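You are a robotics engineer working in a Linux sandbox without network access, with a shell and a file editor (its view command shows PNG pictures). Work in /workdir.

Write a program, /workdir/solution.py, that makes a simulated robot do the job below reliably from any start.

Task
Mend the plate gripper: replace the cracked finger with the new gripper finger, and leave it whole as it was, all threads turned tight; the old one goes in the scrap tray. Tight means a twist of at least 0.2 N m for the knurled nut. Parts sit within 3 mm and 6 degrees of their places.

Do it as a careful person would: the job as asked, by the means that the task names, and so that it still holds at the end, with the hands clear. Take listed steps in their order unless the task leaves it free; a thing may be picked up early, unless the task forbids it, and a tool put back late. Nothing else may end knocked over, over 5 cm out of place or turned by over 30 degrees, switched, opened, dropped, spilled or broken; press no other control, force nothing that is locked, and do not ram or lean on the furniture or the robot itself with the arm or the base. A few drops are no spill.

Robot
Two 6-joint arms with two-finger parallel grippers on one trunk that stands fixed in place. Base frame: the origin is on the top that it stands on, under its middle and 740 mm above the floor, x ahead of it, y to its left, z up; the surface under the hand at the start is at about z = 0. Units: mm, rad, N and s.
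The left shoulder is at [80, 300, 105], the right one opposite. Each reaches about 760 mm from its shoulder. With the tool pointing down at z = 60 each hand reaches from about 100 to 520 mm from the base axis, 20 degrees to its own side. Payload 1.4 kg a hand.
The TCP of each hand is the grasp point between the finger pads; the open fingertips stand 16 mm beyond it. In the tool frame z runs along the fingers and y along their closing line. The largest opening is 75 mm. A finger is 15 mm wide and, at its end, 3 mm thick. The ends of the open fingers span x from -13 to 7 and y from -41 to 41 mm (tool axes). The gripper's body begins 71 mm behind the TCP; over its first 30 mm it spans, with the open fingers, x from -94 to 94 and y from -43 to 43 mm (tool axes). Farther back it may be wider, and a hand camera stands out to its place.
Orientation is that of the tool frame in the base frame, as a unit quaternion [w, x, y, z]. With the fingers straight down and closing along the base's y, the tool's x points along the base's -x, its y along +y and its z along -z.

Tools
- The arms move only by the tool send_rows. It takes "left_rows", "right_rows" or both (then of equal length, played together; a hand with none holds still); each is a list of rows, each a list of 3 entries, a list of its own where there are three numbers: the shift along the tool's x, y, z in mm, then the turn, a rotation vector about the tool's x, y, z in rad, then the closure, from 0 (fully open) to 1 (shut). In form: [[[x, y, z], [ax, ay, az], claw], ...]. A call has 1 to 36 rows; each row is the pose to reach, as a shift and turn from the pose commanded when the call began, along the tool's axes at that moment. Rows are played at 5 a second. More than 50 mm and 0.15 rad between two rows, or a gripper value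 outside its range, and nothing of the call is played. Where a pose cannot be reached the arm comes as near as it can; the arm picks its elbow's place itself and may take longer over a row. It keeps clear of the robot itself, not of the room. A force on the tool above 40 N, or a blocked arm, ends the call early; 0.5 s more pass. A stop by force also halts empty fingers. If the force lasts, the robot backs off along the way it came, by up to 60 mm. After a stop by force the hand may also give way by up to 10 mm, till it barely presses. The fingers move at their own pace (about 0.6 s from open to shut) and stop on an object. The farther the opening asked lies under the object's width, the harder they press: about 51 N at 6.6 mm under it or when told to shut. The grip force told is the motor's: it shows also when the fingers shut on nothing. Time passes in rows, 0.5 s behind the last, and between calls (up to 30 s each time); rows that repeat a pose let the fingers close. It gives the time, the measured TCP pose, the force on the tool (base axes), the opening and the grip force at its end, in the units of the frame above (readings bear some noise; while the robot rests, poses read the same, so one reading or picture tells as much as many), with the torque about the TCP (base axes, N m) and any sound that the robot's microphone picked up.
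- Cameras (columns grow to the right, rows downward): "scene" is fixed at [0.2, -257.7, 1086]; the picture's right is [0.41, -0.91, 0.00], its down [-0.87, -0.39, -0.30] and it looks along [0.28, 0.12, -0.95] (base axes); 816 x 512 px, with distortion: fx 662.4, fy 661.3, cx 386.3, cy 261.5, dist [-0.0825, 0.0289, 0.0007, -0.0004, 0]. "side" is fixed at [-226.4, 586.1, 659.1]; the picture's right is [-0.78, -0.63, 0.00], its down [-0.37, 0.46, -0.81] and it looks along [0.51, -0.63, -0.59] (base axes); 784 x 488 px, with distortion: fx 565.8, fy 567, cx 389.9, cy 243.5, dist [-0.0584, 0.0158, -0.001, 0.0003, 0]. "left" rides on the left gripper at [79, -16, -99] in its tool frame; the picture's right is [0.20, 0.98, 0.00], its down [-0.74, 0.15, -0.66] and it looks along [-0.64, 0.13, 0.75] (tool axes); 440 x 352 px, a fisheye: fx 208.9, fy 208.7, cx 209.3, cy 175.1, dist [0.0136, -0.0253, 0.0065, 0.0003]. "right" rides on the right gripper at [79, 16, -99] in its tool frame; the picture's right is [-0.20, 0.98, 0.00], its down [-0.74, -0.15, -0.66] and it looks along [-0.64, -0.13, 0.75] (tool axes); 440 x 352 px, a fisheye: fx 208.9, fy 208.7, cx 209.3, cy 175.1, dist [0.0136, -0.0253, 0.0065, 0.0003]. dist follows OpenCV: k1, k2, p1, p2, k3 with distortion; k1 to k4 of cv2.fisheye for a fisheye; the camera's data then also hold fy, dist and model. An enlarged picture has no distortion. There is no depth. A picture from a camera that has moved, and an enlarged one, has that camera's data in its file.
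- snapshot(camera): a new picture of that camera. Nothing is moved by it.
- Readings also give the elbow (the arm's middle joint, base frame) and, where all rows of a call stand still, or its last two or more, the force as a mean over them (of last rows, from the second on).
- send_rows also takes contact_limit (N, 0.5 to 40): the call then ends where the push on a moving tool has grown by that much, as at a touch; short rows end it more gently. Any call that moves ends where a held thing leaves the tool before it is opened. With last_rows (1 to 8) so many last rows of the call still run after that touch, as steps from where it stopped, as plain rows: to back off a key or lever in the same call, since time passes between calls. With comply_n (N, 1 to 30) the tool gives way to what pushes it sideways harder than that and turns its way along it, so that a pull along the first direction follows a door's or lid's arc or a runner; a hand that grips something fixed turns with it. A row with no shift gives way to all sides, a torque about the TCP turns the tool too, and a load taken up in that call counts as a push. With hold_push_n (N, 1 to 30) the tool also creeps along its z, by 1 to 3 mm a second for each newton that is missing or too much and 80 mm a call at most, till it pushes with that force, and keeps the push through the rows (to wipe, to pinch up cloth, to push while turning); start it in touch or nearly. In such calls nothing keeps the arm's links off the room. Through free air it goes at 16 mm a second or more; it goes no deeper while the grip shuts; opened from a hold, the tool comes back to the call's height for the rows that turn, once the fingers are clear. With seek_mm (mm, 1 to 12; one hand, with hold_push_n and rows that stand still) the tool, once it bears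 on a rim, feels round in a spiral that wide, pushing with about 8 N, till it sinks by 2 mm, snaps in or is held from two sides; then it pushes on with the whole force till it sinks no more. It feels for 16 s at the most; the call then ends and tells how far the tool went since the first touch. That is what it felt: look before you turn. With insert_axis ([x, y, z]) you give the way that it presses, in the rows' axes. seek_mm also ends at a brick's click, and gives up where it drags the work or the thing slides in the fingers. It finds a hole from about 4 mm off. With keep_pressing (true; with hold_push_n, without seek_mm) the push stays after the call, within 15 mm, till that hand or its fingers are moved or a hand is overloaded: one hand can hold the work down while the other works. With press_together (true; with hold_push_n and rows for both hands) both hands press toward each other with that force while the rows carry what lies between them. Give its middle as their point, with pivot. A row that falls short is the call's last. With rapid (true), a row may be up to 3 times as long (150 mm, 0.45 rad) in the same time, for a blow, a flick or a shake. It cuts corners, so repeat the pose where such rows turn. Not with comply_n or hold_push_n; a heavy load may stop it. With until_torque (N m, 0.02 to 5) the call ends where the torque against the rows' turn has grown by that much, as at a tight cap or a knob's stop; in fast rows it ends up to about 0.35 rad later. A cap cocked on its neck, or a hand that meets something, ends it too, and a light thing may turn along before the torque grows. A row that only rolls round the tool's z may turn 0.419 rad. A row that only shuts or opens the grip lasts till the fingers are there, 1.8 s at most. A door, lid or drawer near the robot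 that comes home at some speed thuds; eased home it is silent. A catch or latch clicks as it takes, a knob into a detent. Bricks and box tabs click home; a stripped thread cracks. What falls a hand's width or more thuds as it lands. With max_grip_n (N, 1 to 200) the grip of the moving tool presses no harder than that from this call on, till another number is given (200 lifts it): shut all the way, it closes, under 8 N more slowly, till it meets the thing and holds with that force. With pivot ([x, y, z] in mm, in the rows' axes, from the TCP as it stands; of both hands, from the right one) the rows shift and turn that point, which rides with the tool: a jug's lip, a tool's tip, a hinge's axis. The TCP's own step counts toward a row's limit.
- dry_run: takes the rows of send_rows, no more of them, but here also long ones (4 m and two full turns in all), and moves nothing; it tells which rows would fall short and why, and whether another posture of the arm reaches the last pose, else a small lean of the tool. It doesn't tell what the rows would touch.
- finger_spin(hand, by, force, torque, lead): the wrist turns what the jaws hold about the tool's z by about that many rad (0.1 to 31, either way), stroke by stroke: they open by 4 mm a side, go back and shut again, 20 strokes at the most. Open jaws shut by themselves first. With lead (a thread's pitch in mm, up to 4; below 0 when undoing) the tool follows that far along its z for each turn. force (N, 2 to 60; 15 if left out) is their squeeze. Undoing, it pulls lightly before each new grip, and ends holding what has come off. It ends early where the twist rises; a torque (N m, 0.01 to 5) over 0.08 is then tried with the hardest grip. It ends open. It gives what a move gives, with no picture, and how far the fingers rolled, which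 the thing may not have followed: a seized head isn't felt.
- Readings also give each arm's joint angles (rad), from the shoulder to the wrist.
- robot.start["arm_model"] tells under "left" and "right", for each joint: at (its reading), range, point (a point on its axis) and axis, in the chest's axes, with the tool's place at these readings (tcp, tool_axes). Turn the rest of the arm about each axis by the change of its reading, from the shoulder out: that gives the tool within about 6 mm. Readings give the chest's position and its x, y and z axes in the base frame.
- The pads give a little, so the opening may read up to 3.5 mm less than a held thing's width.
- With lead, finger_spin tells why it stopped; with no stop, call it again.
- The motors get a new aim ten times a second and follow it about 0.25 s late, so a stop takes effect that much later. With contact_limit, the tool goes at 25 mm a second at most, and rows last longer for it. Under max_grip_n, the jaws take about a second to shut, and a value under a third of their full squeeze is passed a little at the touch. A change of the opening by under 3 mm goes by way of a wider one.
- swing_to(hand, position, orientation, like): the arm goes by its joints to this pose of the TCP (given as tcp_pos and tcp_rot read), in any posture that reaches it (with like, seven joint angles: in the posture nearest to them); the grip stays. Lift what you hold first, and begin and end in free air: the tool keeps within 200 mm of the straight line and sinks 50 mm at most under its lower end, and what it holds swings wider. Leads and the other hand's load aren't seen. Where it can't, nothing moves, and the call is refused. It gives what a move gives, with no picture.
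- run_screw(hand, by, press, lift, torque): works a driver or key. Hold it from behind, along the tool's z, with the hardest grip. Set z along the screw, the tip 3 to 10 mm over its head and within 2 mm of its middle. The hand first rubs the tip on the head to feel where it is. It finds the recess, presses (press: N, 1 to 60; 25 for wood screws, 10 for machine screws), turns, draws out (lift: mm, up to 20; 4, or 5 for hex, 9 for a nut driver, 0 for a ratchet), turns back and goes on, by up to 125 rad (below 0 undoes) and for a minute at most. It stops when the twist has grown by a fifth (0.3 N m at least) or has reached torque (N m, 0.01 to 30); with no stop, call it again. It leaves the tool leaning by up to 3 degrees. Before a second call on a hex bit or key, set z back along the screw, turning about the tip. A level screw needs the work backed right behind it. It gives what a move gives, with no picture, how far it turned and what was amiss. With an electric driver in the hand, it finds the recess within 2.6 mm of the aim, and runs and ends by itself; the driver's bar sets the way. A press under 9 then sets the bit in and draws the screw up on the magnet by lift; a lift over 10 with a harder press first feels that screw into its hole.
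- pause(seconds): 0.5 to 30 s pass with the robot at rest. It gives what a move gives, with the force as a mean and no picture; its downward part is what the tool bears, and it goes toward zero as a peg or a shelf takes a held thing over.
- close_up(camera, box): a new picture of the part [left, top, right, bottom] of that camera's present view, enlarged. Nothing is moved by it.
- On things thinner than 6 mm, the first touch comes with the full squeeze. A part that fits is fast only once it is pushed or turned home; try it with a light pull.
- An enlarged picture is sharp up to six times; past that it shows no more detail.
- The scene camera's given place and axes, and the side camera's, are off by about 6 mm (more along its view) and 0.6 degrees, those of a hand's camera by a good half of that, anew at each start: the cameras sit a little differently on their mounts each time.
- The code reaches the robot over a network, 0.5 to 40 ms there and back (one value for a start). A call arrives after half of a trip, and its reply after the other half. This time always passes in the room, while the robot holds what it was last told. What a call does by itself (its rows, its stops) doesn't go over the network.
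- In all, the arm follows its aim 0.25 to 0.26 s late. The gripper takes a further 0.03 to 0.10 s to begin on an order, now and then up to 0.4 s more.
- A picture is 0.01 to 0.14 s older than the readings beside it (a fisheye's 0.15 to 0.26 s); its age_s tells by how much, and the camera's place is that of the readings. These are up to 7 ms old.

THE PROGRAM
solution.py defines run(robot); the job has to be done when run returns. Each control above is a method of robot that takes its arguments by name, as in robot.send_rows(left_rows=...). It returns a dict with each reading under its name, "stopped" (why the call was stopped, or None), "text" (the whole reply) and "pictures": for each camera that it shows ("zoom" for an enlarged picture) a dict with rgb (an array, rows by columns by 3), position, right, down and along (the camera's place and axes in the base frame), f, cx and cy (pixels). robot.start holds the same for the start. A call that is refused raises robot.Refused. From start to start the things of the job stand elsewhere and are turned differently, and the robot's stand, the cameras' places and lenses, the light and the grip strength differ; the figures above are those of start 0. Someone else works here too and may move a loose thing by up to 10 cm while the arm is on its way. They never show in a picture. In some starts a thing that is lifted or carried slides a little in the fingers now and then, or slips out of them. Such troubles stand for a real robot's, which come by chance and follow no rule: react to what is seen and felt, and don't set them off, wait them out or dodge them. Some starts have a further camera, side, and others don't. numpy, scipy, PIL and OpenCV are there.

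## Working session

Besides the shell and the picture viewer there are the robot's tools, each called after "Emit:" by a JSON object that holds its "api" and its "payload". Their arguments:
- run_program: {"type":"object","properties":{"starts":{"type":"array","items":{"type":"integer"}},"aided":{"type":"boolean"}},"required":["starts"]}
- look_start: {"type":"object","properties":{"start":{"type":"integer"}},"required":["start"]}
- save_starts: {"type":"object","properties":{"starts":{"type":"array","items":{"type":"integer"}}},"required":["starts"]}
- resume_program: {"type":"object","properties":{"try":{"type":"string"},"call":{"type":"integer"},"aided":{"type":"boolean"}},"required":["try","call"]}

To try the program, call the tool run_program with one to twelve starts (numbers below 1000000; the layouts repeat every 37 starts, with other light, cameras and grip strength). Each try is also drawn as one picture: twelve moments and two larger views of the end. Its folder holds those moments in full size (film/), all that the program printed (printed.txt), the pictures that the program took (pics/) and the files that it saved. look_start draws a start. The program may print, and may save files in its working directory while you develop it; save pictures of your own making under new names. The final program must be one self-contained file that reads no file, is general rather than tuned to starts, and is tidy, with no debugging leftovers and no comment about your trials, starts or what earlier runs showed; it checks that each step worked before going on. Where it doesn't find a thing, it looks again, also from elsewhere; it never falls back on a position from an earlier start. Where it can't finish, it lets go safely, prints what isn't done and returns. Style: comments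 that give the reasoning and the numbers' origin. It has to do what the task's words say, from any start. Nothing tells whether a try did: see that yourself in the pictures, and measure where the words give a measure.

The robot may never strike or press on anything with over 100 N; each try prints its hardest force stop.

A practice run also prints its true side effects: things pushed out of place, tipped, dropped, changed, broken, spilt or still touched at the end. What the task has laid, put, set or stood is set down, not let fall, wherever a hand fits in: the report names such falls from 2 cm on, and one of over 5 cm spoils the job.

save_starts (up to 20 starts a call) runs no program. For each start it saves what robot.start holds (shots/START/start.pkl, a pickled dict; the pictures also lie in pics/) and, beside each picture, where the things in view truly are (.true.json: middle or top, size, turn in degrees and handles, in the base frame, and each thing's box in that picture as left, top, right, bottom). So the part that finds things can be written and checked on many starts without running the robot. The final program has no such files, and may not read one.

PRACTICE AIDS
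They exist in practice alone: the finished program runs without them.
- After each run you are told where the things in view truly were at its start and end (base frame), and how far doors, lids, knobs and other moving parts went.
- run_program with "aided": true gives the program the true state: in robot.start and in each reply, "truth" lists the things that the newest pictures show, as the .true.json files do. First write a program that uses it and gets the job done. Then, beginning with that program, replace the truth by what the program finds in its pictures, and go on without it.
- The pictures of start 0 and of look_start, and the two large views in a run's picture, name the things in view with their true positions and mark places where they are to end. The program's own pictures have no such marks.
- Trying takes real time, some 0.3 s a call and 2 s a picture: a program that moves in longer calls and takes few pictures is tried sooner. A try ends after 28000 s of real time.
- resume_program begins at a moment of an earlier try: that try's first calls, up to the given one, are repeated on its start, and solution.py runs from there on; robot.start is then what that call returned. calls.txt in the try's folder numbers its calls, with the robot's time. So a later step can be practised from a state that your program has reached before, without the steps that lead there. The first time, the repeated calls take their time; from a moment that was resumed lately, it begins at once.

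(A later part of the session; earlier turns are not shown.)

```bash
cd /workdir && cat src/i_job.py
```

```text
# ---------------------------------------------------------------- the job

TIGHT = 0.2  # N m, from the task


class Job(Handler):
    """Works out each next step from where the things are, so that it can carry on after a mishap."""

    def __init__(self, robot):
        super().__init__(robot)
        self.fitted = []  # the parts that were put on, and seen to sit right
        self.tight = []   # the nuts whose twist was measured
        self.tried_other = self.inspected = False

    def scrapped(self):
        if self.tray.T is None or self.old.T is None or self.old.holder:
            return False
        corners = apply(inv(self.tray.T) @ self.old.T, self.old.shape.corners)
        return (np.abs(corners) < [95, 55, 32]).all()

    def undo_nut(self):
        spanner = Spanner(self, self.nut)
        spanner.undo()
        spanner.arm.go(raised(spanner.arm.tool(), self.lift_off(self.nut.where()) + 3), 30)
        self.look(spanner.arm, self.nut)

    def scrap(self):
        places = [flat(0, 0, TRAY_FLOOR, yaw + aside) @ self.old.stance()
                  for aside in (0, 0.25, -0.25) for yaw in (0, np.pi)]
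        arm, goal = self.bring(self.old, [self.tray.T @ place for place in places], FLOAT)
        place = inv(self.tray.T) @ goal
        self.travel(arm, raised(goal @ inv(self.old.T), 50))
        self.expect(arm, self.tray)
        self.lay(arm, self.old, self.tray.T @ place)

    def put_on(self, part):
        if part.stance() is not part.stances[0]:
            return self.right(part)
        yaws = np.arange(12) * np.pi / 6 if part is self.nut else [0]
        arm, seat = self.bring(part, [self.seat(part) @ flat(0, 0, 0, yaw) for yaw in yaws], 0)
        if not self.insert(arm, part, seat):
            return self.set_aside(part)  # to take it afresh
        self.let_go(arm)
        part.T = raised(seat, THREAD * (part is self.nut))
        arm.go(raised(arm.tool(), HOVER))
        self.expect(arm, part)
        if self.seated(part, THREAD * (part is self.nut)):
            self.fitted.append(part)

    def do_up_nut(self):
        spanner = Spanner(self, self.nut)
        tight = spanner.do_up(TIGHT + 0.18)  # the joints' friction varies by 0.1 N m
        spanner.leave()
        self.expect(spanner.arm, self.nut)
        if tight and self.seated(self.nut):
            self.tight.append(self.nut)
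        else:  # it has jammed or hasn't taken, and comes off again
            self.fitted.remove(self.nut)

    def check_other_nut(self):
        """All threads are to end tight. This one is turned by less than the 30 degrees that count as a change."""
        spanner = Spanner(self, self.other_nut)
        spanner.approach(spanner.high)
        self.tried_other = True
        # A reading at rest may sag to half of the true twist; then there is a second one, 3 degrees on.
        if spanner.tighten(TIGHT + 0.15, 0.4) > TIGHT or spanner.feel(spanner.yaw() - 0.08) > TIGHT:
            self.tight.append(self.other_nut)
        spanner.leave()

    def step(self):
        """Does the next thing; tells whether there was one."""
        in_the_way = [part for part in (self.nut, self.clamp) if not self.on_table(part)]
        to_fit = [part for part in (self.new, self.clamp, self.nut) if part not in self.fitted]
        if self.nut in to_fit and not self.nut.holder and self.on_stud(self.nut.T):
            self.undo_nut()
        elif not self.scrapped():
            self.set_aside(in_the_way[0]) if in_the_way else self.scrap()
        elif to_fit:
            self.put_on(to_fit[0])
        elif self.nut not in self.tight:
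            self.do_up_nut()
        elif not self.tried_other:
            self.check_other_nut()
        elif not self.inspected:
            self.review()
            self.inspected = True
        else:
            return False
        return True

    def work(self):
        self.survey()
        troubles, mishap = [], False
        for _ in range(40):  # the job has ten steps; the rest is for mishaps
            try:
                if mishap:
                    self.review()
                    self.fitted = [part for part in self.fitted if self.on_stud(part.T)]
                mishap = False
                if not self.step():
                    return
            except Lost as lost:
                self.missing.update(lost.args)
                mishap = True
            except (Trouble, self.robot.Refused) as trouble:  # a thing may not be where it was thought to be
                troubles, mishap = troubles + [trouble], True
                if len(troubles) > 3:
                    raise
        raise Trouble("too much went wrong")

    def stand_down(self):
        """Sets down what is still held, else just where it is, and takes the hands out of the way."""
        for arm in self.arms:
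            with suppress(Trouble, Lost):
                if arm.load:
                    self.set_aside(arm.load)
            if arm.load:
                arm.go(self.rested(arm.load, arm.load.where()) @ inv(arm.load.T), 30)
                self.let_go(arm)
                arm.go(backed(arm.tool(), HOVER))
            self.park(arm)

    def undone(self):
        checks = [(self.scrapped(), "the cracked finger is not in the tray")]
        checks += [(part in self.fitted, "the %s is not fitted" % part.name) for part in (self.new, self.clamp)]
        checks += [(nut in self.tight, "the %s is not known to be tight" % nut.name)
                   for nut in (self.nut, self.other_nut)]
        return [text for done, text in checks if not done]


def run(robot):
    job = Job(robot)
    for stage in (job.work, job.stand_down):
        try:
            stage()
        except Exception as trouble:  # whatever it is, the hands still have to let go safely
            print("Stopped:", trouble)
    print("Not done: " + "; ".join(job.undone()) if job.undone() else "The plate gripper is mended.")
```

```bash
cd /workdir && ls runs/048_start1010/film runs/048_start1010/pics | head -40; ls runs/048_start1010/pics | wc -l; awk '$2>290 && $2<720' runs/048_start1010/calls.txt | awk '{printf "%s:%s:%s ", $1,$2,$4} END{print ""}' | fold -w 200
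```

```text
runs/048_start1010/film:
00_0s.png
01_50s.png
02_94s.png
03_134s.png
04_202s.png
05_293s.png
06_399s.png
07_551s.png
08_725s.png
09_853s.png
10_1006s.png
11_1124s.png

runs/048_start1010/pics:
000_left.json
000_left.png
000_right.json
000_right.png
000_scene.json
000_scene.png
000_side.json
000_side.png
006_scene.json
006_scene.png
007_zoom.json
007_zoom.png
008_scene.json
008_scene.png
009_zoom.json
009_zoom.png
013_scene.json
013_scene.png
014_zoom.json
014_zoom.png
015_scene.json
015_scene.png
016_zoom.json
016_zoom.png
017_zoom.json
448
145:293.5:send_rows 146:296.8:send_rows 147:296.9:close_up 148:303.2:send_rows 149:304.2:pause 150:304.3:snapshot 151:306.1:send_rows 152:310.1:send_rows 153:311.1:pause 154:311.1:close_up 155:311.2:s
napshot 156:313.0:send_rows 157:314.5:send_rows 158:315.9:send_rows 159:318.2:send_rows 160:319.3:pause 161:319.3:close_up 162:319.4:snapshot 163:324.4:send_rows 164:325.4:pause 165:325.5:close_up 166
:325.6:snapshot 167:328.3:send_rows 168:329.4:pause 169:329.4:close_up 170:329.5:snapshot 171:332.1:send_rows 172:332.9:send_rows 173:334.2:send_rows 174:335.6:send_rows 175:336.6:pause 176:336.7:clos
e_up 177:336.7:snapshot 178:342.1:send_rows 179:343.4:send_rows 180:348.8:send_rows 181:349.9:pause 182:349.9:close_up 183:350.0:snapshot 184:351.6:send_rows 185:353.1:send_rows 186:354.3:send_rows 18
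7:355.6:send_rows 188:357.2:send_rows 189:358.2:pause 190:358.2:close_up 191:358.3:snapshot 192:362.6:send_rows 193:363.4:swing_to 194:365.1:send_rows 195:371.2:send_rows 196:371.2:close_up 197:371.5:
close_up 198:371.7:close_up 199:371.8:close_up 200:372.0:close_up 201:372.2:close_up 202:372.4:close_up 203:372.6:snapshot 204:372.7:close_up 205:384.3:close_up 206:385.4:close_up 207:386.1:close_up 2
08:398.7:close_up 209:399.9:close_up 210:401.2:close_up 211:418.6:close_up 212:420.2:close_up 213:441.9:send_rows 214:447.2:send_rows 215:448.2:pause 216:448.3:close_up 217:448.4:snapshot 218:451.1:se
nd_rows 219:452.2:pause 220:452.2:close_up 221:452.3:snapshot 222:454.1:send_rows 223:455.6:send_rows 224:457.4:send_rows 225:462.9:send_rows 226:463.0:close_up 227:463.3:close_up 228:463.7:close_up 2
29:464.0:close_up 230:464.3:close_up 231:464.5:close_up 232:464.9:snapshot 233:465.1:close_up 234:482.8:close_up 235:484.2:close_up 236:504.0:send_rows 237:509.3:send_rows 238:510.3:pause 239:510.4:cl
ose_up 240:510.4:snapshot 241:513.3:send_rows 242:518.6:send_rows 243:518.6:close_up 244:518.9:close_up 245:519.2:close_up 246:519.4:close_up 247:519.6:close_up 248:519.8:close_up 249:520.1:snapshot 2
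50:520.3:close_up 251:535.0:close_up 252:536.5:close_up 253:551.0:send_rows 254:556.3:send_rows 255:557.4:pause 256:557.4:close_up 257:557.5:snapshot 258:560.4:send_rows 259:565.6:send_rows 260:565.7:
close_up 261:566.0:close_up 262:566.3:close_up 263:566.5:close_up 264:566.7:snapshot 265:566.9:close_up 266:567.8:close_up 267:568.7:close_up 268:569.6:close_up 269:570.5:close_up 270:571.1:close_up 2
71:571.8:close_up 272:572.4:close_up 273:573.0:close_up 274:573.6:close_up 275:574.3:close_up 276:574.9:close_up 277:575.4:close_up 278:576.0:close_up 279:576.4:close_up 280:576.7:close_up 281:577.2:c
lose_up 282:577.5:close_up 283:577.8:close_up 284:578.4:close_up 285:578.9:close_up 286:579.5:close_up 287:580.2:close_up 288:580.8:close_up 289:581.4:close_up 290:581.9:close_up 291:582.5:close_up 29
2:583.0:close_up 293:583.5:close_up 294:584.1:close_up 295:584.6:close_up 296:585.1:close_up 297:585.9:close_up 298:586.4:close_up 299:587.0:close_up 300:587.5:close_up 301:588.1:close_up 302:588.3:cl
ose_up 303:588.6:snapshot 304:588.8:close_up 305:598.9:close_up 306:599.6:close_up 307:609.0:send_rows 308:614.1:send_rows 309:615.2:pause 310:615.2:close_up 311:615.3:snapshot 312:617.0:send_rows 313
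:618.5:send_rows 314:619.7:send_rows 315:620.8:send_rows 316:622.0:send_rows 317:623.1:send_rows 318:624.4:send_rows 319:626.2:send_rows 320:627.2:pause 321:627.3:close_up 322:627.4:snapshot 323:632.0
:send_rows 324:633.1:pause 325:633.1:close_up 326:635.4:send_rows 327:636.2:send_rows 328:637.5:send_rows 329:639.1:send_rows 330:640.1:pause 331:640.2:close_up 332:642.1:send_rows 333:645.5:send_rows
 334:646.5:pause 335:646.5:close_up 336:648.1:send_rows 337:649.6:send_rows 338:650.8:send_rows 339:651.9:send_rows 340:653.1:send_rows 341:654.2:send_rows 342:655.7:send_rows 343:657.0:send_rows 344:
658.8:send_rows 345:659.8:pause 346:659.9:close_up 347:670.8:send_rows 348:673.2:send_rows 349:674.5:send_rows 350:675.7:send_rows 351:682.0:send_rows 352:682.7:send_rows 353:684.0:send_rows 354:684.8
:send_rows 355:686.3:send_rows 356:687.4:pause 357:687.4:close_up 358:687.5:snapshot 359:689.7:send_rows 360:693.3:send_rows 361:694.3:pause 362:694.3:close_up 363:694.4:snapshot 364:696.0:send_rows 3
65:697.5:send_rows 366:698.6:send_rows 367:699.8:send_rows 368:700.9:send_rows 369:702.1:send_rows 370:703.2:send_rows 371:704.6:send_rows 372:706.1:send_rows 373:707.2:pause 374:707.2:close_up 375:70
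7.3:snapshot 376:713.9:send_rows 377:715.0:pause 378:715.0:close_up 379:715.1:snapshot 380:717.2:send_rows 381:718.2:pause 382:718.3:close_up 383:718.4:snapshot 
```

```bash
cd /workdir && cat w/build.sh; cat w/devhook.py; cat w/trace.py; cat w/sm.py; cat w/calls.py
```

```text
#!/bin/bash
# usage: w/build.sh extra.py...  -> solution.py = src/*.py + extras
cd /workdir; cat src/[a-z]_*.py "$@" > solution.py; python3 -c "import ast;ast.parse(open('solution.py').read())"

# ======== dev hooks (not part of the final program)
import pickle as _pk, time as _time, traceback as _tb, sys as _sys
np.set_printoptions(linewidth=200,suppress=True,precision=2)
_N=[0]; _LOG=[]; _QUIET=[False]; _TRUE={}; _B=[None]
def _overlay(fit,scale=1.5):
    ims=[];k=0
    for o in fit.outlines:
        im=cv2.resize(o.view.rgb[...,::-1],None,fx=scale,fy=scale,interpolation=cv2.INTER_CUBIC)
        for p,g in zip(o.view.pixels(apply(fit.T,o.points)),fit.good[k:k+len(o.points)]):
            cv2.circle(im,tuple(np.round(((p+.5)*scale-.5)*16).astype(int)),14,(0,255,0) if g else (255,0,255),-1,cv2.LINE_AA,4)
        k+=len(o.points); ims.append(im)
    return ims[0]
def _show(fit,prior):
    _N[0]+=1
    if fit is None: print('   fit none'); return
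    f=_sys._getframe(2); th=f.f_locals.get('thing'); d=twist(inv(prior)@fit.T) if prior is not None else np.zeros(6)
    print(f'   fit{_N[0]:03d} [{len(_LOG)-1}] {f.f_code.co_name} {th.name if th else ""} {fit.share:.2f}/{fit.count} d',d[:3].round(1),np.degrees(d[3:]).round(1))
    if fit.outlines and fit.count: cv2.imwrite(f'fit{_N[0]:03d}.jpg',_overlay(fit))
_fit0=Fit.__init__
def _fit(self,views,shape,T,prior,*a,**k):
    _fit0(self,views,shape,T,prior,*a,**k)
    if not _QUIET[0]: _show(self,prior)
Fit.__init__=_fit
_best0=best_fit
def best_fit(view,shape,guesses,*a,**k):
    _QUIET[0]=True
    try: fit=_best0(view,shape,guesses,*a,**k)
    finally: _QUIET[0]=False
    _show(fit,guesses[len(guesses)//2] if len(guesses)<16 else None); return fit
def last(): return _LOG[-1][2]
def tr(name):
    b=_B[0]; out=[]
    for t in _TRUE.get('all',[]):
        if name in t['name'] and 'centre' in t: out.append((t['centre'],t['yaw'],t.get('tilt')))
    return out
def dump(b,name):
    rb=b.robot; b.robot=None
    for a in b.arms: a.robot=None
    st=dict(arms=[{k:v for k,v in a.__dict__.items() if k not in('lens','load')} for a in b.arms],things=[(t.T,None if t.holder is None else t.holder.side) for t in b.things],start=rb.start,overhead=b.overhead,
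            extra={k:v for k,v in b.__dict__.items() if isinstance(v,(np.ndarray,float,int,tuple))})
    _pk.dump(st,open(name,'wb'))
    b.robot=rb
    for a in b.arms: a.robot=rb
    print('dumped',name,'at call',len(_LOG)-1+_B[1] if len(_B)>1 else len(_LOG)-1,'t',rb.clock)
def restore(robot,name,cls):
    d=_pk.load(open(name,'rb')); robot.start=d['start']; b=cls(robot); b.__dict__.update(d['extra'])
    for a,s in zip(b.arms,d['arms']): a.__dict__.update(s); a.robot=robot
    for t,(T,h) in zip(b.things,d['things']):
        t.T=T; t.holder=None if h is None else [a for a in b.arms if a.side==h][0]
        if h: t.holder.load=t
    return b
_init0=Bench.__init__
def _init(self,robot): _init0(self,robot); _B[0]=self
Bench.__init__=_init
_CAL=[]; _learn0=Arm.learn; _follow0=Arm.follow
def _learn(self,tool,noise):
    _CAL.append(('see',self.side,self.q.copy(),tool,noise,self.opening,None if self.load is None else self.load.name)); _learn0(self,tool,noise)
def _follow(self,path,*a,**k):
    try: return _follow0(self,path,*a,**k)
    finally: _CAL.append(('go',self.side,np.array(path),self.q.copy(),self.aim.copy()))
Arm.learn=_learn; Arm.follow=_follow
class _Rec:
    def __init__(s,robot): s._r=robot; s.start=robot.start; s.Refused=robot.Refused; _LOG.append(('start',{},robot.start)); s.clock=0; _TRUE['all']=robot.start.get('truth',[])
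    def __getattr__(s,n):
        def call(**k):
            try: r=getattr(s._r,n)(**k)
            except s.Refused as e:
                print('   REFUSED',n,e); _LOG.append((n,k,('refused',str(e)))); raise
            _LOG.append((n,k,r)); s.clock=r.get('clock',s.clock)
            if s.clock>globals().get('CAP',1500): print('DEV TIME CAP'); raise SystemExit
            if r.get('truth'): _TRUE['all']=r['truth']
            if n=='close_up' or n=='snapshot': r['_arms']=[(a.tool(),a.eye,a.opening) for a in _B[0].arms]; r['_things']=[(t.name,None if t.T is None else t.where()) for t in _B[0].things]
            if n not in('snapshot','close_up','dry_run'):
                extra=[l[:200] for l in r['text'].split('\n') if not l.startswith(('clock','left_','right_','chest','left joints','right joints','stops so far'))]
                if extra or r['stopped']: print(f'   [{len(_LOG)-1}]','tq' if 'torque grew' in (r['stopped'] or '') else (n,s.clock,extra))
            return r
        return call
_run0=run
def run(robot):
    t=_time.process_time(); so=_sys.stdout; _sys.stdout=open('trace.txt','w')
    try: _run0(_Rec(robot))
    except SystemExit: pass
    except BaseException: print(_tb.format_exc()[-900:])
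    finally:
        _sys.stdout.close(); _sys.stdout=so; print(open('trace.txt').read().strip().split('\n')[-1][:90]); _sys.stdout=open('trace.txt','a')
        print('t',_B[0].robot.clock)
        _pk.dump(_CAL,open('cal.pkl','wb'))
        print('calls',len(_LOG)-1,'cpu %.0f'%(_time.process_time()-t))
        _pk.dump([(n,k,({a:b for a,b in r.items() if a!='pictures' or n!='send_rows'} if isinstance(r,dict) else r)) for n,k,r in _LOG],open('log.pkl','wb'))
        _sys.stdout.close(); _sys.stdout=so

# ======== dev trace
def _truth_pose(part):
    nm={'knurled nut':'knurled nut','other knurled nut':'knurled nut','clamp':'finger clamp','cracked finger':'cracked finger','new finger':'gripper finger'}.get(part.name,part.name)
    c=part.centre() if part.T is not None else np.array([250,0,0]); L=[t for t in _TRUE.get('all',[]) if t['name']==nm and 'centre' in t]
    if not L: return None
    t=min(L,key=lambda t:norm(np.array(t['centre'])-c)); return t['centre'],t['yaw'],t.get('tilt')
def _wrap(cls,name,after=None):
    f=getattr(cls,name)
    def g(self,*a,**k):
        d=' '.join(x.name if isinstance(x,Thing) else x.side if isinstance(x,Arm) else '%.2f'%x if isinstance(x,(int,float)) else '' for x in a)
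        if not after: print(f'> {name} {d} t={_B[0].robot.clock}')
        try: r=f(self,*a,**k)
        except (Lost,Trouble) as e:
            if not hasattr(e,'shown'): e.shown=1; print('!!',type(e).__name__,[getattr(x,'name',x) for x in e.args],'in',name,_tb.extract_tb(e.__traceback__)[-1].name,'t',_B[0].robot.clock)
            raise
        if after: print(f'  {name} {d}:',after(self,r,*a))
        return r
    setattr(cls,name,g)
for _n in 'survey undo_nut set_aside scrap put_on do_up_nut check_other_nut review pick lay insert tip_over turn_over shift stand_down'.split(): _wrap(Job,_n)
_wrap(Job,'plan',lambda s,r,*a:(r[0].side,'final' if r[3] else 'relay',r[2][:3,3].round(),round(np.degrees(heading(r[2]))),'grip',twist(r[1]).round(1)))
_wrap(Job,'lower',lambda s,r,arm,part,seat,*a:(r,'t',s.robot.clock,twist(inv(seat)@part.where()).round(2),_truth_pose(part)))
_wrap(Job,'seated',lambda s,r,part,*a:(r,twist(inv(s.seat(part))@part.where()).round(2),_truth_pose(part)))
_wrap(Job,'find_part',lambda s,r,part,*a:(r,r and (part.centre().round(),np.degrees(twist(part.T)[3:]).round()),_truth_pose(part)))
_wrap(Spanner,'widest_stroke',lambda s,r,*a:np.round(r,1))
_sw0=Spanner.swing
def _sw(s,end,*a,**k):
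    z=s.arm.height(); r=_sw0(s,end,*a,**k)
    if s.arm.claw>0.9: print('    swing to %.2f: yaw %.2f h %.1f dz %.1f M %.2f w %.1f'%(end,s.yaw(),s.nut.unscrewed,s.arm.height()-z,s.arm.torque,s.arm.opening))
    return r
Spanner.swing=_sw
_wrap(Spanner,'tighten',lambda s,r,*a:'%.2f h%.1f'%(r,s.nut.unscrewed))
_wrap(Job,'undone',lambda s,r:([a.error[6:].round(3) for a in s.arms],s.unit.T[:3,3].round(1),round(np.degrees(heading(s.unit.T)),1)))
import sys,re,glob
# compact summary of runs
for d in sys.argv[1:]:
    for d in sorted(glob.glob('/workdir/runs/'+d+('*' if 'start' not in d else ''))):
        print('=====',d.split('/')[-1]); out=[]; line=''
        for l in open(d+'/trace.txt' if __import__('os').path.exists(d+'/trace.txt') else d+'/printed.txt'):
            if 'stops so far' in l and 'stopped' not in l and 'heard' not in l or 'undone :' in l: continue
            l=l.rstrip().replace('array','').replace('np.','').replace('knurled ','')
            m=re.match(r'\s+fit(\d+) \[\d+\] (\w+) (.*?) ?(\d\.\d\d)/(\d+)',l)
            if m:
                if m[2] in('locate','measure','calibrate_eye') and float(m[4])<{'locate':.55,'measure':.58,'calibrate_eye':.85}[m[2]]: line+=' {%s %s%s %s}'%(m[1],m[2][:3],m[3][:5],m[4])
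                continue
            if re.match(r'> (pick|lay|insert)|  widest|    swing',l): continue
            if l.startswith('> '):
                if line: print(line)
                line=l[2:]; continue
            m=re.match(r"  plan .*?\('(\w+)', '(\w+)'",l)
            if m: line+=' '+m[1][0]+('' if m[2]=='final' else '(relay)'); continue
            m=re.match(r"  (lower|seated) .*?: \((\w+),.*?\(\[(.*?)\]\)",l)
            if m: line+=' %s%s[%s]'%(m[1][:2],'' if m[2].startswith('True') else '!FALSE',' '.join('%.1f'%float(x) for x in m[3].split(',')[:3])); continue
            m=re.match(r"  tighten .*?: (.*)",l)
            if m: line+=' T'+m[1]; continue
            if l.endswith('] tq'): continue
            line+=' | '+re.sub(r"\('send_rows', |stopped in |; the commanded pose.*|the held thing ",'',re.sub(r'\s+',' ',l))[:170]
        print(line)
import pickle,numpy as np,sys
from scipy.spatial.transform import Rotation
np.set_printoptions(precision=1,suppress=True,linewidth=200)
run,side,a,b=sys.argv[1:5]; name=sys.argv[5] if len(sys.argv)>5 else 'knurled nut'
L=pickle.load(open(f'/workdir/runs/{run}/log.pkl','rb'))
for i in range(int(a),int(b)+1):
    n,k,r=L[i]
    if not isinstance(r,dict) or side+'_tcp_pos' not in r: continue
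    p=np.array(r[side+'_tcp_pos']); R=Rotation.from_quat(np.roll(r[side+'_tcp_rot'],-1)).as_matrix()
    ts=[t for t in r.get('truth',[]) if t['name']==name]; t=min(ts,key=lambda t:np.linalg.norm(np.array(t['centre'])-p)) if ts else {}
    print(i,n[:4],len(k.get(side+'_rows',[])),p,'q6 %.2f'%r[side+'_joint angles'][6],'F',np.round(r[side+'_contact_force']),'M %.2f'%(np.array(r[side+'_torque'])@R[:,2]),'w',r[side+'_gripper_width'],'|',t.get('centre'),t.get('yaw'),t.get('tilt') or '',(r.get('stopped') or '')[11:17],(r.get('stopped') or '').split(': ')[-1][4:14])
```

```bash
cd /workdir && cp solution.py w/clean_048.py && ls runs/048_start1010/pics | grep png | awk -F_ '$1>=180 && $1<=330' | tr '\n' ' '; cat w/mont.py
```

```text
180_zoom.png 181_left.png 187_zoom.png 188_left.png 191_zoom.png 192_left.png 196_zoom.png 197_left.png 203_zoom.png 204_left.png 210_zoom.png 211_right.png 218_zoom.png 219_right.png 225_zoom.png 226_zoom.png 227_zoom.png 228_zoom.png 229_zoom.png 230_zoom.png 231_zoom.png 232_scene.png 233_zoom.png 234_zoom.png 235_zoom.png 236_zoom.png 237_zoom.png 239_zoom.png 240_zoom.png 241_zoom.png 242_zoom.png 248_zoom.png 249_right.png 252_zoom.png 253_right.png 258_zoom.png 259_zoom.png 260_zoom.png 261_zoom.png 262_zoom.png 263_zoom.png 264_scene.png 265_zoom.png 266_zoom.png 267_zoom.png 272_zoom.png 273_right.png 276_zoom.png 277_zoom.png 278_zoom.png 279_zoom.png 280_zoom.png 281_zoom.png 282_scene.png 283_zoom.png 284_zoom.png 285_zoom.png 290_zoom.png 291_right.png 294_zoom.png 295_zoom.png 296_zoom.png 297_zoom.png 298_scene.png 299_zoom.png 300_zoom.png 301_zoom.png 302_zoom.png 303_zoom.png 304_zoom.png 305_zoom.png 306_zoom.png 307_zoom.png 308_zoom.png 309_zoom.png 310_zoom.png 311_zoom.png 312_zoom.png 313_zoom.png 314_zoom.png 315_zoom.png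 316_zoom.png 317_zoom.png 318_zoom.png 319_zoom.png 320_zoom.png 321_zoom.png 322_zoom.png 323_zoom.png 324_zoom.png 325_zoom.png 326_zoom.png 327_zoom.png 328_zoom.png 329_zoom.png 330_zoom.png import sys, cv2, numpy as np
def mont(files,out,cols=3,scale=1.0):
    ims=[cv2.imread(f) if isinstance(f,str) else f for f in files]
    ims=[cv2.resize(i,None,fx=scale,fy=scale,interpolation=cv2.INTER_CUBIC if scale>1 else cv2.INTER_AREA) for i in ims]
    H=max(i.shape[0] for i in ims); W=max(i.shape[1] for i in ims)
    rows=(len(ims)+cols-1)//cols
    M=np.zeros((rows*H,cols*W,3),np.uint8)
    for k,i in enumerate(ims):
        M[k//cols*H:k//cols*H+i.shape[0],k%cols*W:k%cols*W+i.shape[1]]=i
        if isinstance(files[k],str): cv2.putText(M,files[k].split('/')[-1][:-4],(k%cols*W+4,k//cols*H+16),0,0.5,(0,255,255),1)
    cv2.imwrite(out,M)
if __name__=='__main__':
    mont(sys.argv[4:],sys.argv[1],int(sys.argv[2]),float(sys.argv[3]))
```

```bash
cd /workdir && cat src/g_hands.py
```

```text
# ---------------------------------------------------------------- handling parts

class Handler(Planner):
    """Takes parts up, carries them and puts them down or on, looking before and after each move."""

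    def expect(self, arm, thing):
        if not self.look(arm, thing):
            raise Lost(thing)

    def take(self, arm, part, grip):
        """Notes that the shut jaws hold a part. They have drawn it to their middle, and rolled it square
        to the nearest faces that are as far apart as they are."""
        hold = min(part.holds, key=lambda hold: norm(hold - grip[:3, 3]))
        part.T, part.holder = inv(arm.tool()) @ part.T, arm
        part.T[1, 3] -= apply(part.T, hold)[1]
        askew = wrapped(4 * np.arctan2(grip[2, 1], grip[1, 1])) / 4
        if part is not self.nut and abs(grip[0, 1]) < 0.5 and abs(askew) > 0.1:
            rolled = [part.T @ nudge([*hold, roll, 0, 0]) @ pose(-np.array(hold))
                      for roll in (askew, askew - np.sign(askew) * np.pi / 2)]
            part.T = min(rolled, key=lambda T: abs(part.width(inv(T)) - arm.opening))
        part.held, arm.load, arm.held_width = part.T, part, arm.opening

    def let_go(self, arm, jaw_room=JAW_ROOM):
        part = arm.load
        part.T, part.holder, arm.load = part.where(), None, None
        arm.relax()
        arm.grip(arm.opening + jaw_room)

    def reach_for(self, arm, part, grip):
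        """Brings the open jaws down round a part, as far as they get; gives the pose that they were meant for."""
        self.use(arm)
        arm.grip(part.width(grip) + (JAW_ROOM if self.serves(arm, part, grip, part.T) else TIGHT_ROOM))
        self.travel(arm, backed(part.T @ grip, HOVER))
        upward = part.T[:3, 2]
        for _ in range(3):
            self.expect(arm, part)
            if norm(part.T[:3, 2] - upward) > 0.17:  # it lies otherwise than the grip was chosen for
                raise Lost()
            above = backed(part.T @ grip, HOVER - 8)
            aside = norm(twist(inv(above) @ arm.tool())[:2])
            arm.go(above)
            if aside < 4:  # else the picture was taken too far aside to trust
                break
        if arm.go(part.T @ grip, 40):
            raise Lost(part)
        return part.T @ grip

    def grasp(self, arm, part, grip):
        goal, opening = self.reach_for(arm, part, grip), arm.opening
        if arm.height() > goal[2, 3] + 6:  # a jaw has landed on something
            raise Lost(part)
        arm.settle(goal, 1.0)
        # Where only the jaws' tips can hold it, they feel for the table; they must not bear on it as they shut.
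        if apply(goal, arm.hull(opening))[:, 2].min() < 3.5 and not arm.pressing:
            arm.go(raised(goal, -3), 20)
        if arm.pressing:
            arm.relax()
        arm.grip(0)
        if not CLAMP_THICK - PAD_GIVE < arm.opening < part.width(grip) + PAD_GIVE:  # no part is thinner than the clamp
            arm.grip(opening)
            raise Lost(part)
        self.take(arm, part, grip)

    def pick(self, arm, part, grip):
        self.grasp(arm, part, grip)
        arm.go(raised(arm.tool(), self.lift_off(part.where()) + 3), 30)
        self.look(arm, part)

    def shift(self, part):
        """Slides a part away from something low that it lies against. A jaw may stand on that, and pinch its top."""
        arm, grip = next((option for height in (2, 5) for option in self.options(part) if self.serves(
            option[0], part, option[1], raised(part.T, height), TIGHT_ROOM)), (None, None))
        if arm is None:
            raise Trouble("no hand gets at the %s" % part.name)
        goal, opening = self.reach_for(arm, part, grip), arm.opening
        points = apply(part.T, part.shape.points)
        ways = lathe(0, 0, (25, 0), sides=12)
        way = max(ways, key=lambda way: sum(self.room(points + k * way, part) for k in (1, 2)))
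        arm.grip(0)
        arm.go(pose(way) @ goal, 25)
        arm.relax()
        arm.grip(opening)
        part.T = pose(way) @ part.T
        raise Lost(part)

    def lay(self, arm, part, goal, end=None):
        """Sets the held part down on a level surface, from where it may tip on to pose end."""
        self.travel(arm, raised(goal @ inv(part.T), 22))
        self.look(arm, part)
        tool = goal @ inv(part.T)
        tips = apply(tool, arm.hull(arm.opening))[:, 2].min()
        # Aimed 3 mm too low, which is about 3 N on this soft arm, so that it surely touches.
        arm.go(raised(tool, max(apply(goal, part.shape.corners)[:, 2].min() - tips, 0) - 3), 30, hold=2)
        self.let_go(arm, JAW_ROOM * (1 if end is None else 2))
        part.T = goal if end is None else end
        arm.go(backed(tool, HOVER))
        self.expect(arm, part)

    def lower(self, arm, part, seat, top, aim, enough):
        """Lowers the held part over a pin whose top is at that height; tells whether it got under enough.
        A pin's chamfer catches 1.8 mm, and the gears' play may leave the hand farther off than that. The arm
        is too soft to slide a part about on the pin, but for its wrist, so it lifts it and aims anew by the picture."""
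        allowance = np.zeros(6)
        for attempt in range(7):
            for height in [top + 3, aim][attempt == 0:]:
                arm.go(moved(raised(seat, height - seat[2, 3]), allowance) @ inv(part.T), 20)
            if attempt:
                arm.rock(0.06)  # moves the part by 3 mm to each side
            self.look(arm, part)
            at = part.where()
            if at[2, 3] < enough:
                return True
            if -3.5 < at[2, 3] - top < 9:  # it stands on the pin, which tells its distance from the camera
                ray = at[:3, 3] - arm.camera()[:3, 3]
                at = pose(ray * (np.clip(at[2, 3], top, top + 1) - at[2, 3]) / ray[2]) @ at
                part.T = part.held = inv(arm.tool()) @ at
            allowance = np.clip(allowance + 0.7 * gap(at, seat) * [1, 1, 0, 0, 0, 1], -4, 4)
        return False

    def insert(self, arm, part, seat):
        """Lowers the held part over the stud, by the sight of both in one picture; tells whether it went on."""
        def above_stud(height):
            return raised(seat, STUD_TOP + height - seat[2, 3]) @ inv(part.T)

        self.travel(arm, above_stud(14))
        for height in (5, 3):
            if not (self.look(arm, part) or self.look(arm, part)):
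                return False
            arm.go(above_stud(height), 20)
        # The soft arm presses with 1 to 4 N for each mm that it is aimed too low. The nut stops on its thread.
        if self.lower(arm, part, seat, STUD_TOP, STUD_TOP - 7, STUD_TOP - 3.5) and (
                part is self.nut or self.lower(arm, part, seat, PIN_TOP, seat[2, 3] - 3, seat[2, 3] + 4.5)):
            return True
        arm.go(above_stud(10), 30)
        return False

    def bring(self, part, goals, float_by):
        """Gets a part into a hand that can take it to one of the goals; gives the arm and that goal."""
        for _ in range(5):
            try:
                if part.misses % 3 == 2 and not self.on_stud(part.T):
                    self.shift(part)
                arm, grip, goal, final = self.plan(part, goals, float_by)
                if not part.holder:
                    self.pick(arm, part, grip)
            finally:
                part.misses = 0 if part.holder else part.misses + 1
            if norm(twist(grip @ part.T)[3:]) > 0.2:  # it has rolled or pivoted in the jaws, so the plan may not hold
                continue
            if final:
                return arm, goal
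            self.lay(arm, part, goal)
        raise Trouble("no way was found to carry the %s" % part.name)

    def set_aside(self, part, suits=lambda T: True, choice=300):
        arm, goal = self.bring(part, list(islice(filter(suits, self.free_places(part, part.centre())), choice)), FLOAT)
        self.lay(arm, part, goal)

    def tip_over(self, part):
        """Gives a part a quarter turn towards the right way up: it is set down tilted past its balance.
        That is at 0.5 rad for a finger on its edge, and at 0.9 and 1.0 for the nut on its side and on its head."""
        roll, stance = roll_of(part.stance()), part.stance()
        way, angle = -np.sign(roll), 0.95 if abs(roll) < 2 else 1.2
        places = [T @ inv(stance) for T in islice(self.free_places(part, part.centre()), 300)]
        arm, goal = self.bring(part, [T @ part.lying(roll + way * angle) for T in places], FLOAT)
        self.lay(arm, part, goal, goal @ inv(part.lying(roll + way * angle)) @ part.lying(roll + way * np.pi / 2))

    def turn_over(self, part):
        """Turns a finger over like a page. Held by its head, it is swung till it points down and 0.25 rad beyond.
        Then its tip is set on the table, which pivots it on in the jaws while the head comes down."""
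        length, steep, stance = HEAD - TIP, np.pi / 2 - 0.25, part.stance()
        # The tool leans back to take it, so that it needn't lean as far forward. It pivots 12 mm beyond the TCP.
        grip = backed(nudge([HEAD, 0, FINGER_THICK / 2, roll_of(stance), 0, 0]) @ downward((0, 0, 0), 0, -0.5), 12)
        angles = steep * np.linspace(1, 0, 25) ** 1.5  # slower towards the table, which the tips stay just above
        descent = [backed(downward((TIP + length * np.cos(a), 0, length * np.sin(a) + np.interp(a, [0, 0.3], [8, 2])),
                                   np.pi, np.interp(a, [0, 0.95], [0.3, np.pi - steep - 0.5])), 12) for a in angles]

        def takers(T):
            return [arm for arm in self.arms if self.serves(arm, part, grip, T)]

        if not (self.on_table(part) and takers(part.T)):
            errors = [flat(x, y, 0, x * y / 1000) for x in (10, -10) for y in (10, -10)]  # in laying it down
            return self.set_aside(part, lambda T: all(takers(T @ error) for error in errors), 100)
        arm, opening = takers(part.T)[0], part.width(grip) + JAW_ROOM
        ends = (T @ inv(stance) @ part.stances[0] for T in self.free_places(part, part.centre()))
        end = next((T for T in ends if all(self.clear(arm, T @ tool, opening, part) for tool in descent[::3])), None)
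        if end is None:
            raise Trouble("there is no room to turn the %s over" % part.name)
        self.pick(arm, part, grip)
        self.travel(arm, raised(end @ descent[0], 20))
        arm.go(end @ descent[0], 30)
        arm.send([], 3, max_grip_n=12)  # enough to carry it, and under 1 N at its tip pivots it
        try:
            arm.follow(arm.through([end @ tool for tool in descent]), 2)
            self.let_go(arm)
        finally:
            arm.send([], 1, max_grip_n=200)
        part.T = end
        arm.go(backed(arm.tool(), HOVER))
        self.expect(arm, part)

    def right(self, part):
        """One step towards getting a part the right way up."""
        upside_down = abs(roll_of(part.stance())) > 2
        self.turn_over(part) if upside_down and part is not self.nut else self.tip_over(part)
```

```bash
cd /workdir/runs/048_start1010/pics && python3 ../../../w/mont.py /tmp/m1.png 4 0.9 211_right.png 219_right.png 249_right.png 253_right.png 273_right.png 291_right.png 210_zoom.png 218_zoom.png && python3 ../../../w/mont.py /tmp/m2.png 2 0.95 232_scene.png 264_scene.png 282_scene.png 298_scene.png
```

```text
(no output)
```

View /tmp/m1.png

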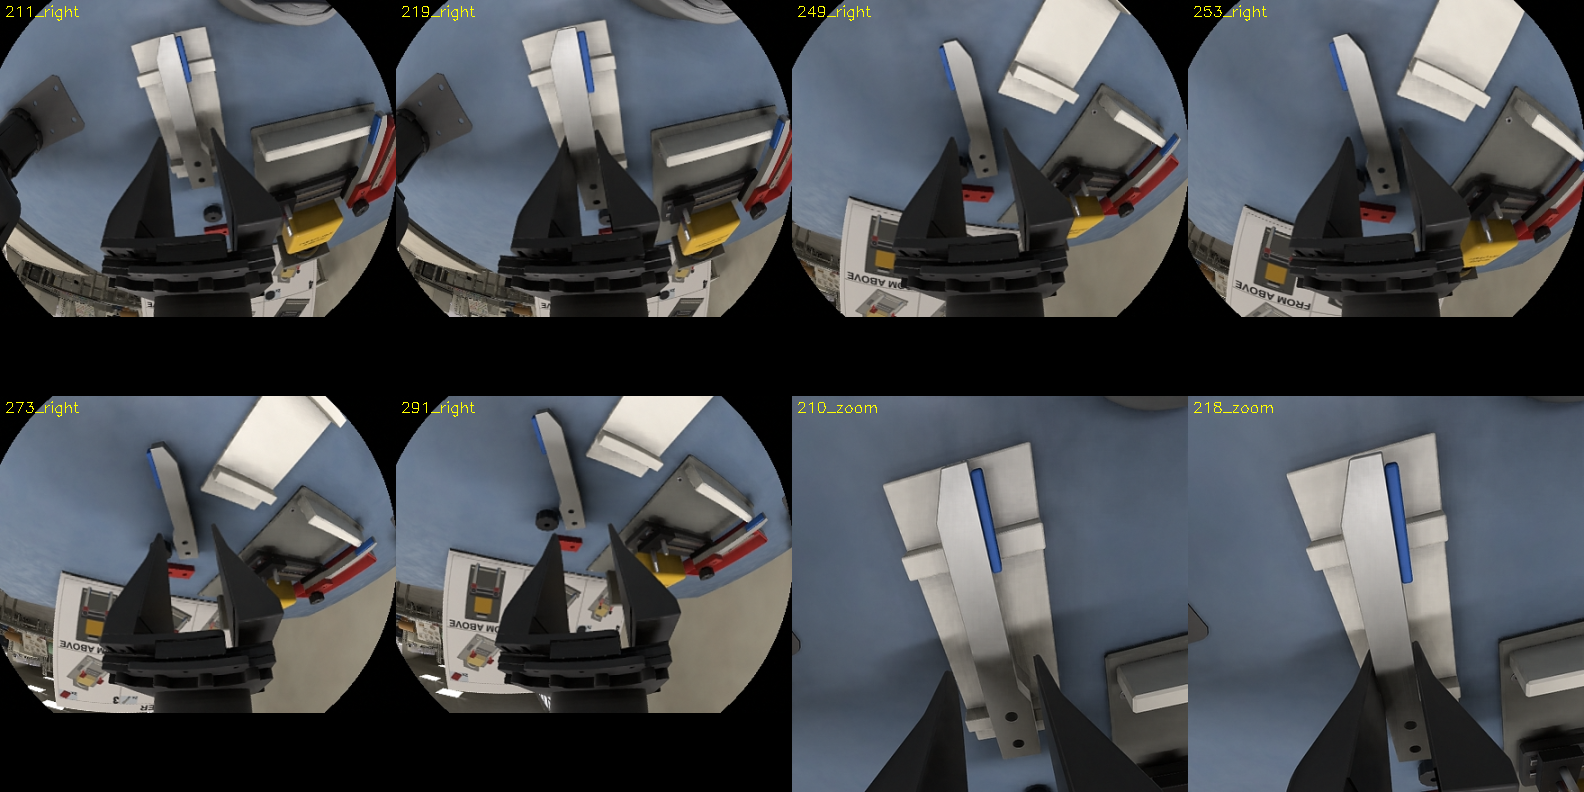

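View /tmp/m2.png

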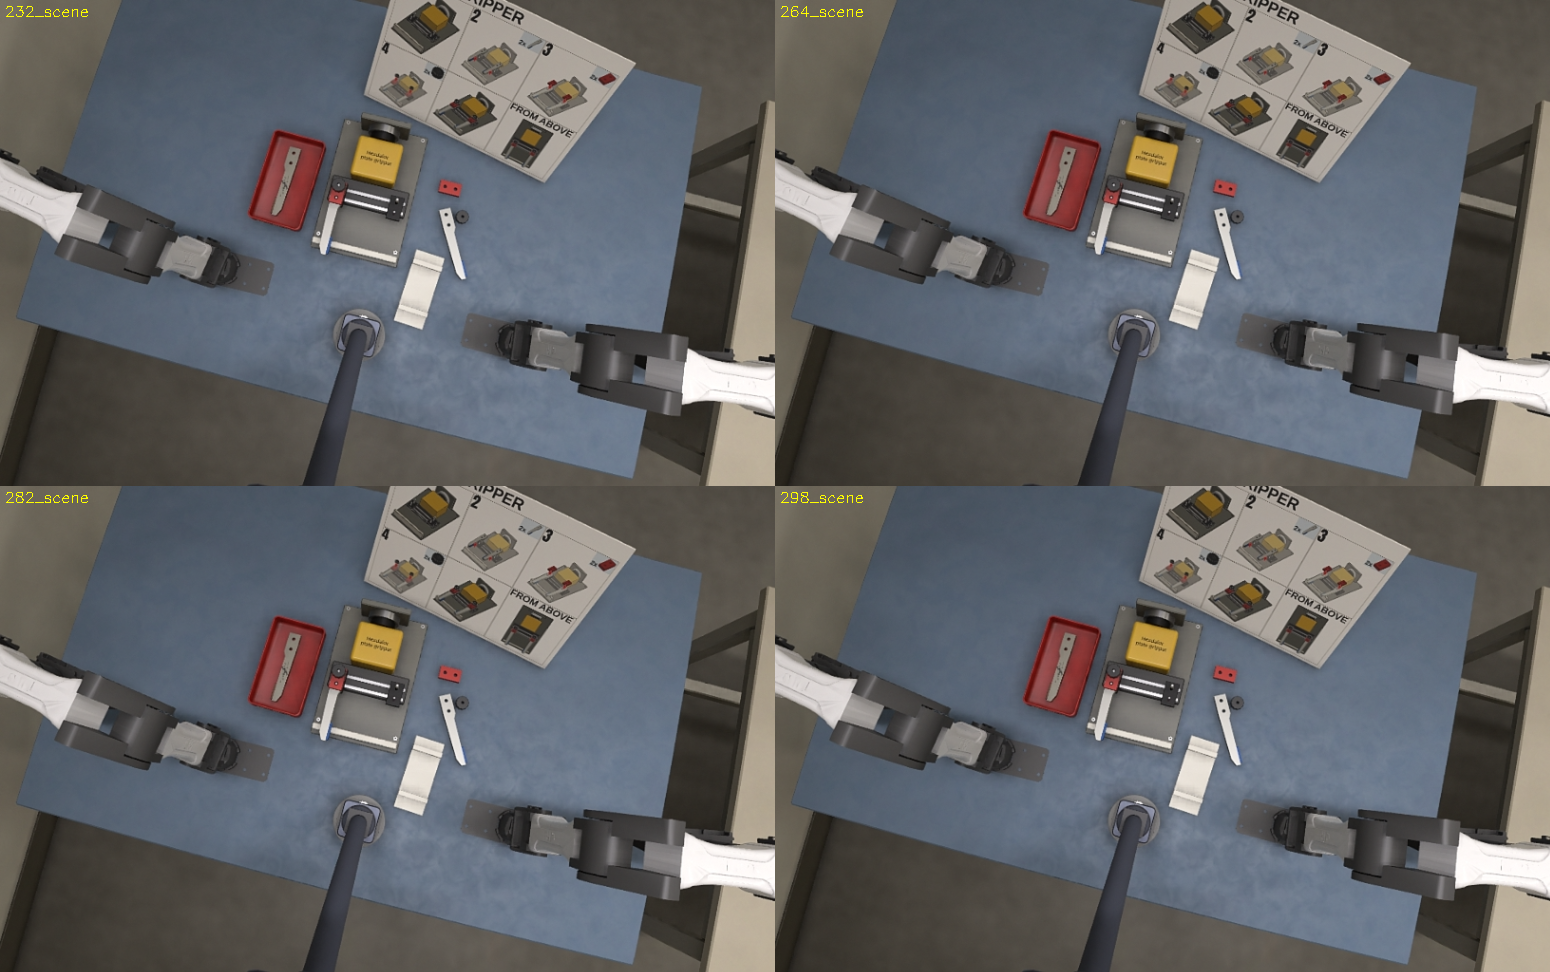

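```bash
cd /workdir && w/build.sh w/devhook.py w/trace.py && wc -l solution.py
```

```text
1996 solution.py
```

Emit:
{"api": "run_program", "payload": {"starts": [1010,1004], "aided": true}}

```text
start 1010: the program ran to its end; ended at 788 s after 471 calls; force stops 0; side effects: none; picture: runs/049_start1010/film.png
truly, at the start (base frame, mm): gripper finger middle [207.0, 108.0, 42.0], turned 90.0 degrees; finger clamp middle [257.0, 108.0, 52.0], turned -90.0 degrees; gripper finger middle [114.0, -94.0, 23.0], turned -94.0 degrees; finger clamp middle [257.0, -8.0, 52.0], turned -90.0 degrees; knurled nut middle [268.0, 108.0, 65.0], turned -90.0 degrees; knurled nut middle [268.0, -8.0, 65.0], turned -90.0 degrees; cracked finger middle [207.0, -8.0, 42.0], turned -90.0 degrees; scrap top [265.0, 225.0, 4.0], turned -92.0 degrees; leaflet middle [532.0, -112.0, 133.0], turned -103.0 degrees; scrap tray middle [265.0, 225.0, 15.0], turned -92.0 degrees; spares rest middle [116.0, -95.0, 9.0], turned -94.0 degrees
truly, at the end (base frame, mm): gripper finger middle [207.0, 108.0, 42.0], turned 90.0 degrees; finger clamp middle [257.0, 108.0, 52.0], turned -90.0 degrees; gripper finger middle [206.0, -9.0, 42.0], turned -89.0 degrees; finger clamp middle [257.0, -8.0, 52.0], turned -90.0 degrees; knurled nut middle [268.0, 108.0, 65.0], turned -110.0 degrees; knurled nut middle [268.0, -8.0, 65.0], turned 75.0 degrees; cracked finger middle [263.0, 224.0, 10.0], turned -91.0 degrees; scrap top [264.0, 217.0, 4.0], turned -92.0 degrees; scrap tray middle [264.0, 217.0, 15.0], turned -92.0 degrees; spares rest middle [116.0, -95.0, 9.0], turned -94.0 degrees
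The plate gripper is mended.

start 1004: the program ran to its end; ended at 731 s after 424 calls; force stops 0; side effects: none; picture: runs/049_start1004/film.png
truly, at the start (base frame, mm): gripper finger middle [257.0, 58.0, 42.0], turned 90.0 degrees; finger clamp middle [307.0, 58.0, 52.0], turned -90.0 degrees; gripper finger middle [299.0, -172.0, 23.0], turned -117.0 degrees; finger clamp middle [307.0, -58.0, 52.0], turned -90.0 degrees; knurled nut middle [318.0, 58.0, 65.0], turned -90.0 degrees; knurled nut middle [318.0, -58.0, 65.0], turned -90.0 degrees; cracked finger middle [257.0, -58.0, 42.0], turned -90.0 degrees; scrap top [395.0, 192.0, 4.0], turned -81.0 degrees; scrap tray middle [395.0, 192.0, 15.0], turned -81.0 degrees; spares rest middle [301.0, -173.0, 9.0], turned -117.0 degrees; leaflet middle [610.0, -230.0, 133.0], turned -84.0 degrees
truly, at the end (base frame, mm): gripper finger middle [257.0, 58.0, 42.0], turned 90.0 degrees; finger clamp middle [307.0, 58.0, 52.0], turned -90.0 degrees; gripper finger middle [256.0, -58.0, 42.0], turned -89.0 degrees; finger clamp middle [307.0, -58.0, 52.0], turned -90.0 degrees; knurled nut middle [318.0, 58.0, 65.0], turned -111.0 degrees; knurled nut middle [318.0, -58.0, 65.0], turned -134.0 degrees; cracked finger middle [391.0, 190.0, 10.0], turned -80.0 degrees; scrap top [395.0, 184.0, 4.0], turned -81.0 degrees; spares rest middle [301.0, -173.0, 9.0], turned -117.0 degrees
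The plate gripper is mended.
```

```bash
cd /workdir && for d in runs/049_* runs/04[3-7]_*; do [ -f $d/trace.txt ] || continue; echo -n "$(basename $d): "; awk '/^> check_other_nut/{f=1} /^> review/{f=0} f && /swing to|tighten/' $d/trace.txt | sed -E 's/ +swing to ([-0-9.]+): yaw ([-0-9.]+) h [0-9.]+ dz [-0-9.]+ M ([-0-9.]+) w .*/y\2 M\3/; s/ +tighten .*: ([-0-9.]+) .*/=> \1/' | tr '\n' '|'; echo; done
```

```text
049_start1004: y0.92 M-0.23|y0.63 M-0.41|=> 0.35|
049_start1010: y0.95 M-0.21|y0.67 M-0.38|=> 0.28|
043_start114: 
043_start124: 
043_start125: 
043_start126: 
043_start127: 
043_start128: 
043_start129: 
043_start130: 
043_start131: 
043_start132: 
043_start151: 
043_start188: 
044_start133: y2.62 M-0.22|y2.33 M-0.39|=> 0.25|
044_start134: y2.71 M-0.18|y2.42 M-0.38|=> 0.29|
044_start136: y2.45 M-0.20|y2.16 M-0.39|=> 0.32|
044_start137: y2.54 M-0.20|y2.25 M-0.42|=> 0.29|
044_start138: y0.98 M-0.19|y0.69 M-0.36|=> 0.30|
044_start139: y0.93 M-0.21|y0.64 M-0.24|=> 0.16|y0.61 M-0.42|
044_start140: y2.54 M-0.26|y2.26 M-0.40|=> 0.30|
044_start141: y0.94 M-0.22|y0.64 M-0.40|=> 0.31|
044_start142: y1.03 M-0.27|y0.74 M-0.40|=> 0.27|
044_start143: y0.92 M-0.18|y0.62 M-0.42|=> 0.34|
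044_start144: y0.90 M-0.20|y0.60 M-0.38|=> 0.29|
044_start151: y-1.39 M-0.24|y-1.68 M-0.40|=> 0.30|
045_start145: 
045_start146: 
045_start147: 
045_start148: 
045_start149: 
045_start150: 
045_start151: 
045_start152: 
045_start153: 
045_start154: 
045_start188: 
045_start225: 
046_start139: 
046_start151: 
046_start156: 
046_start157: 
046_start158: 
046_start159: 
046_start188: 
046_start225: 
046_start262: 
046_start299: 
047_start139: 
047_start151: 
047_start157: 
047_start159: 
047_start188: 
047_start262: 
047_start299: 
```

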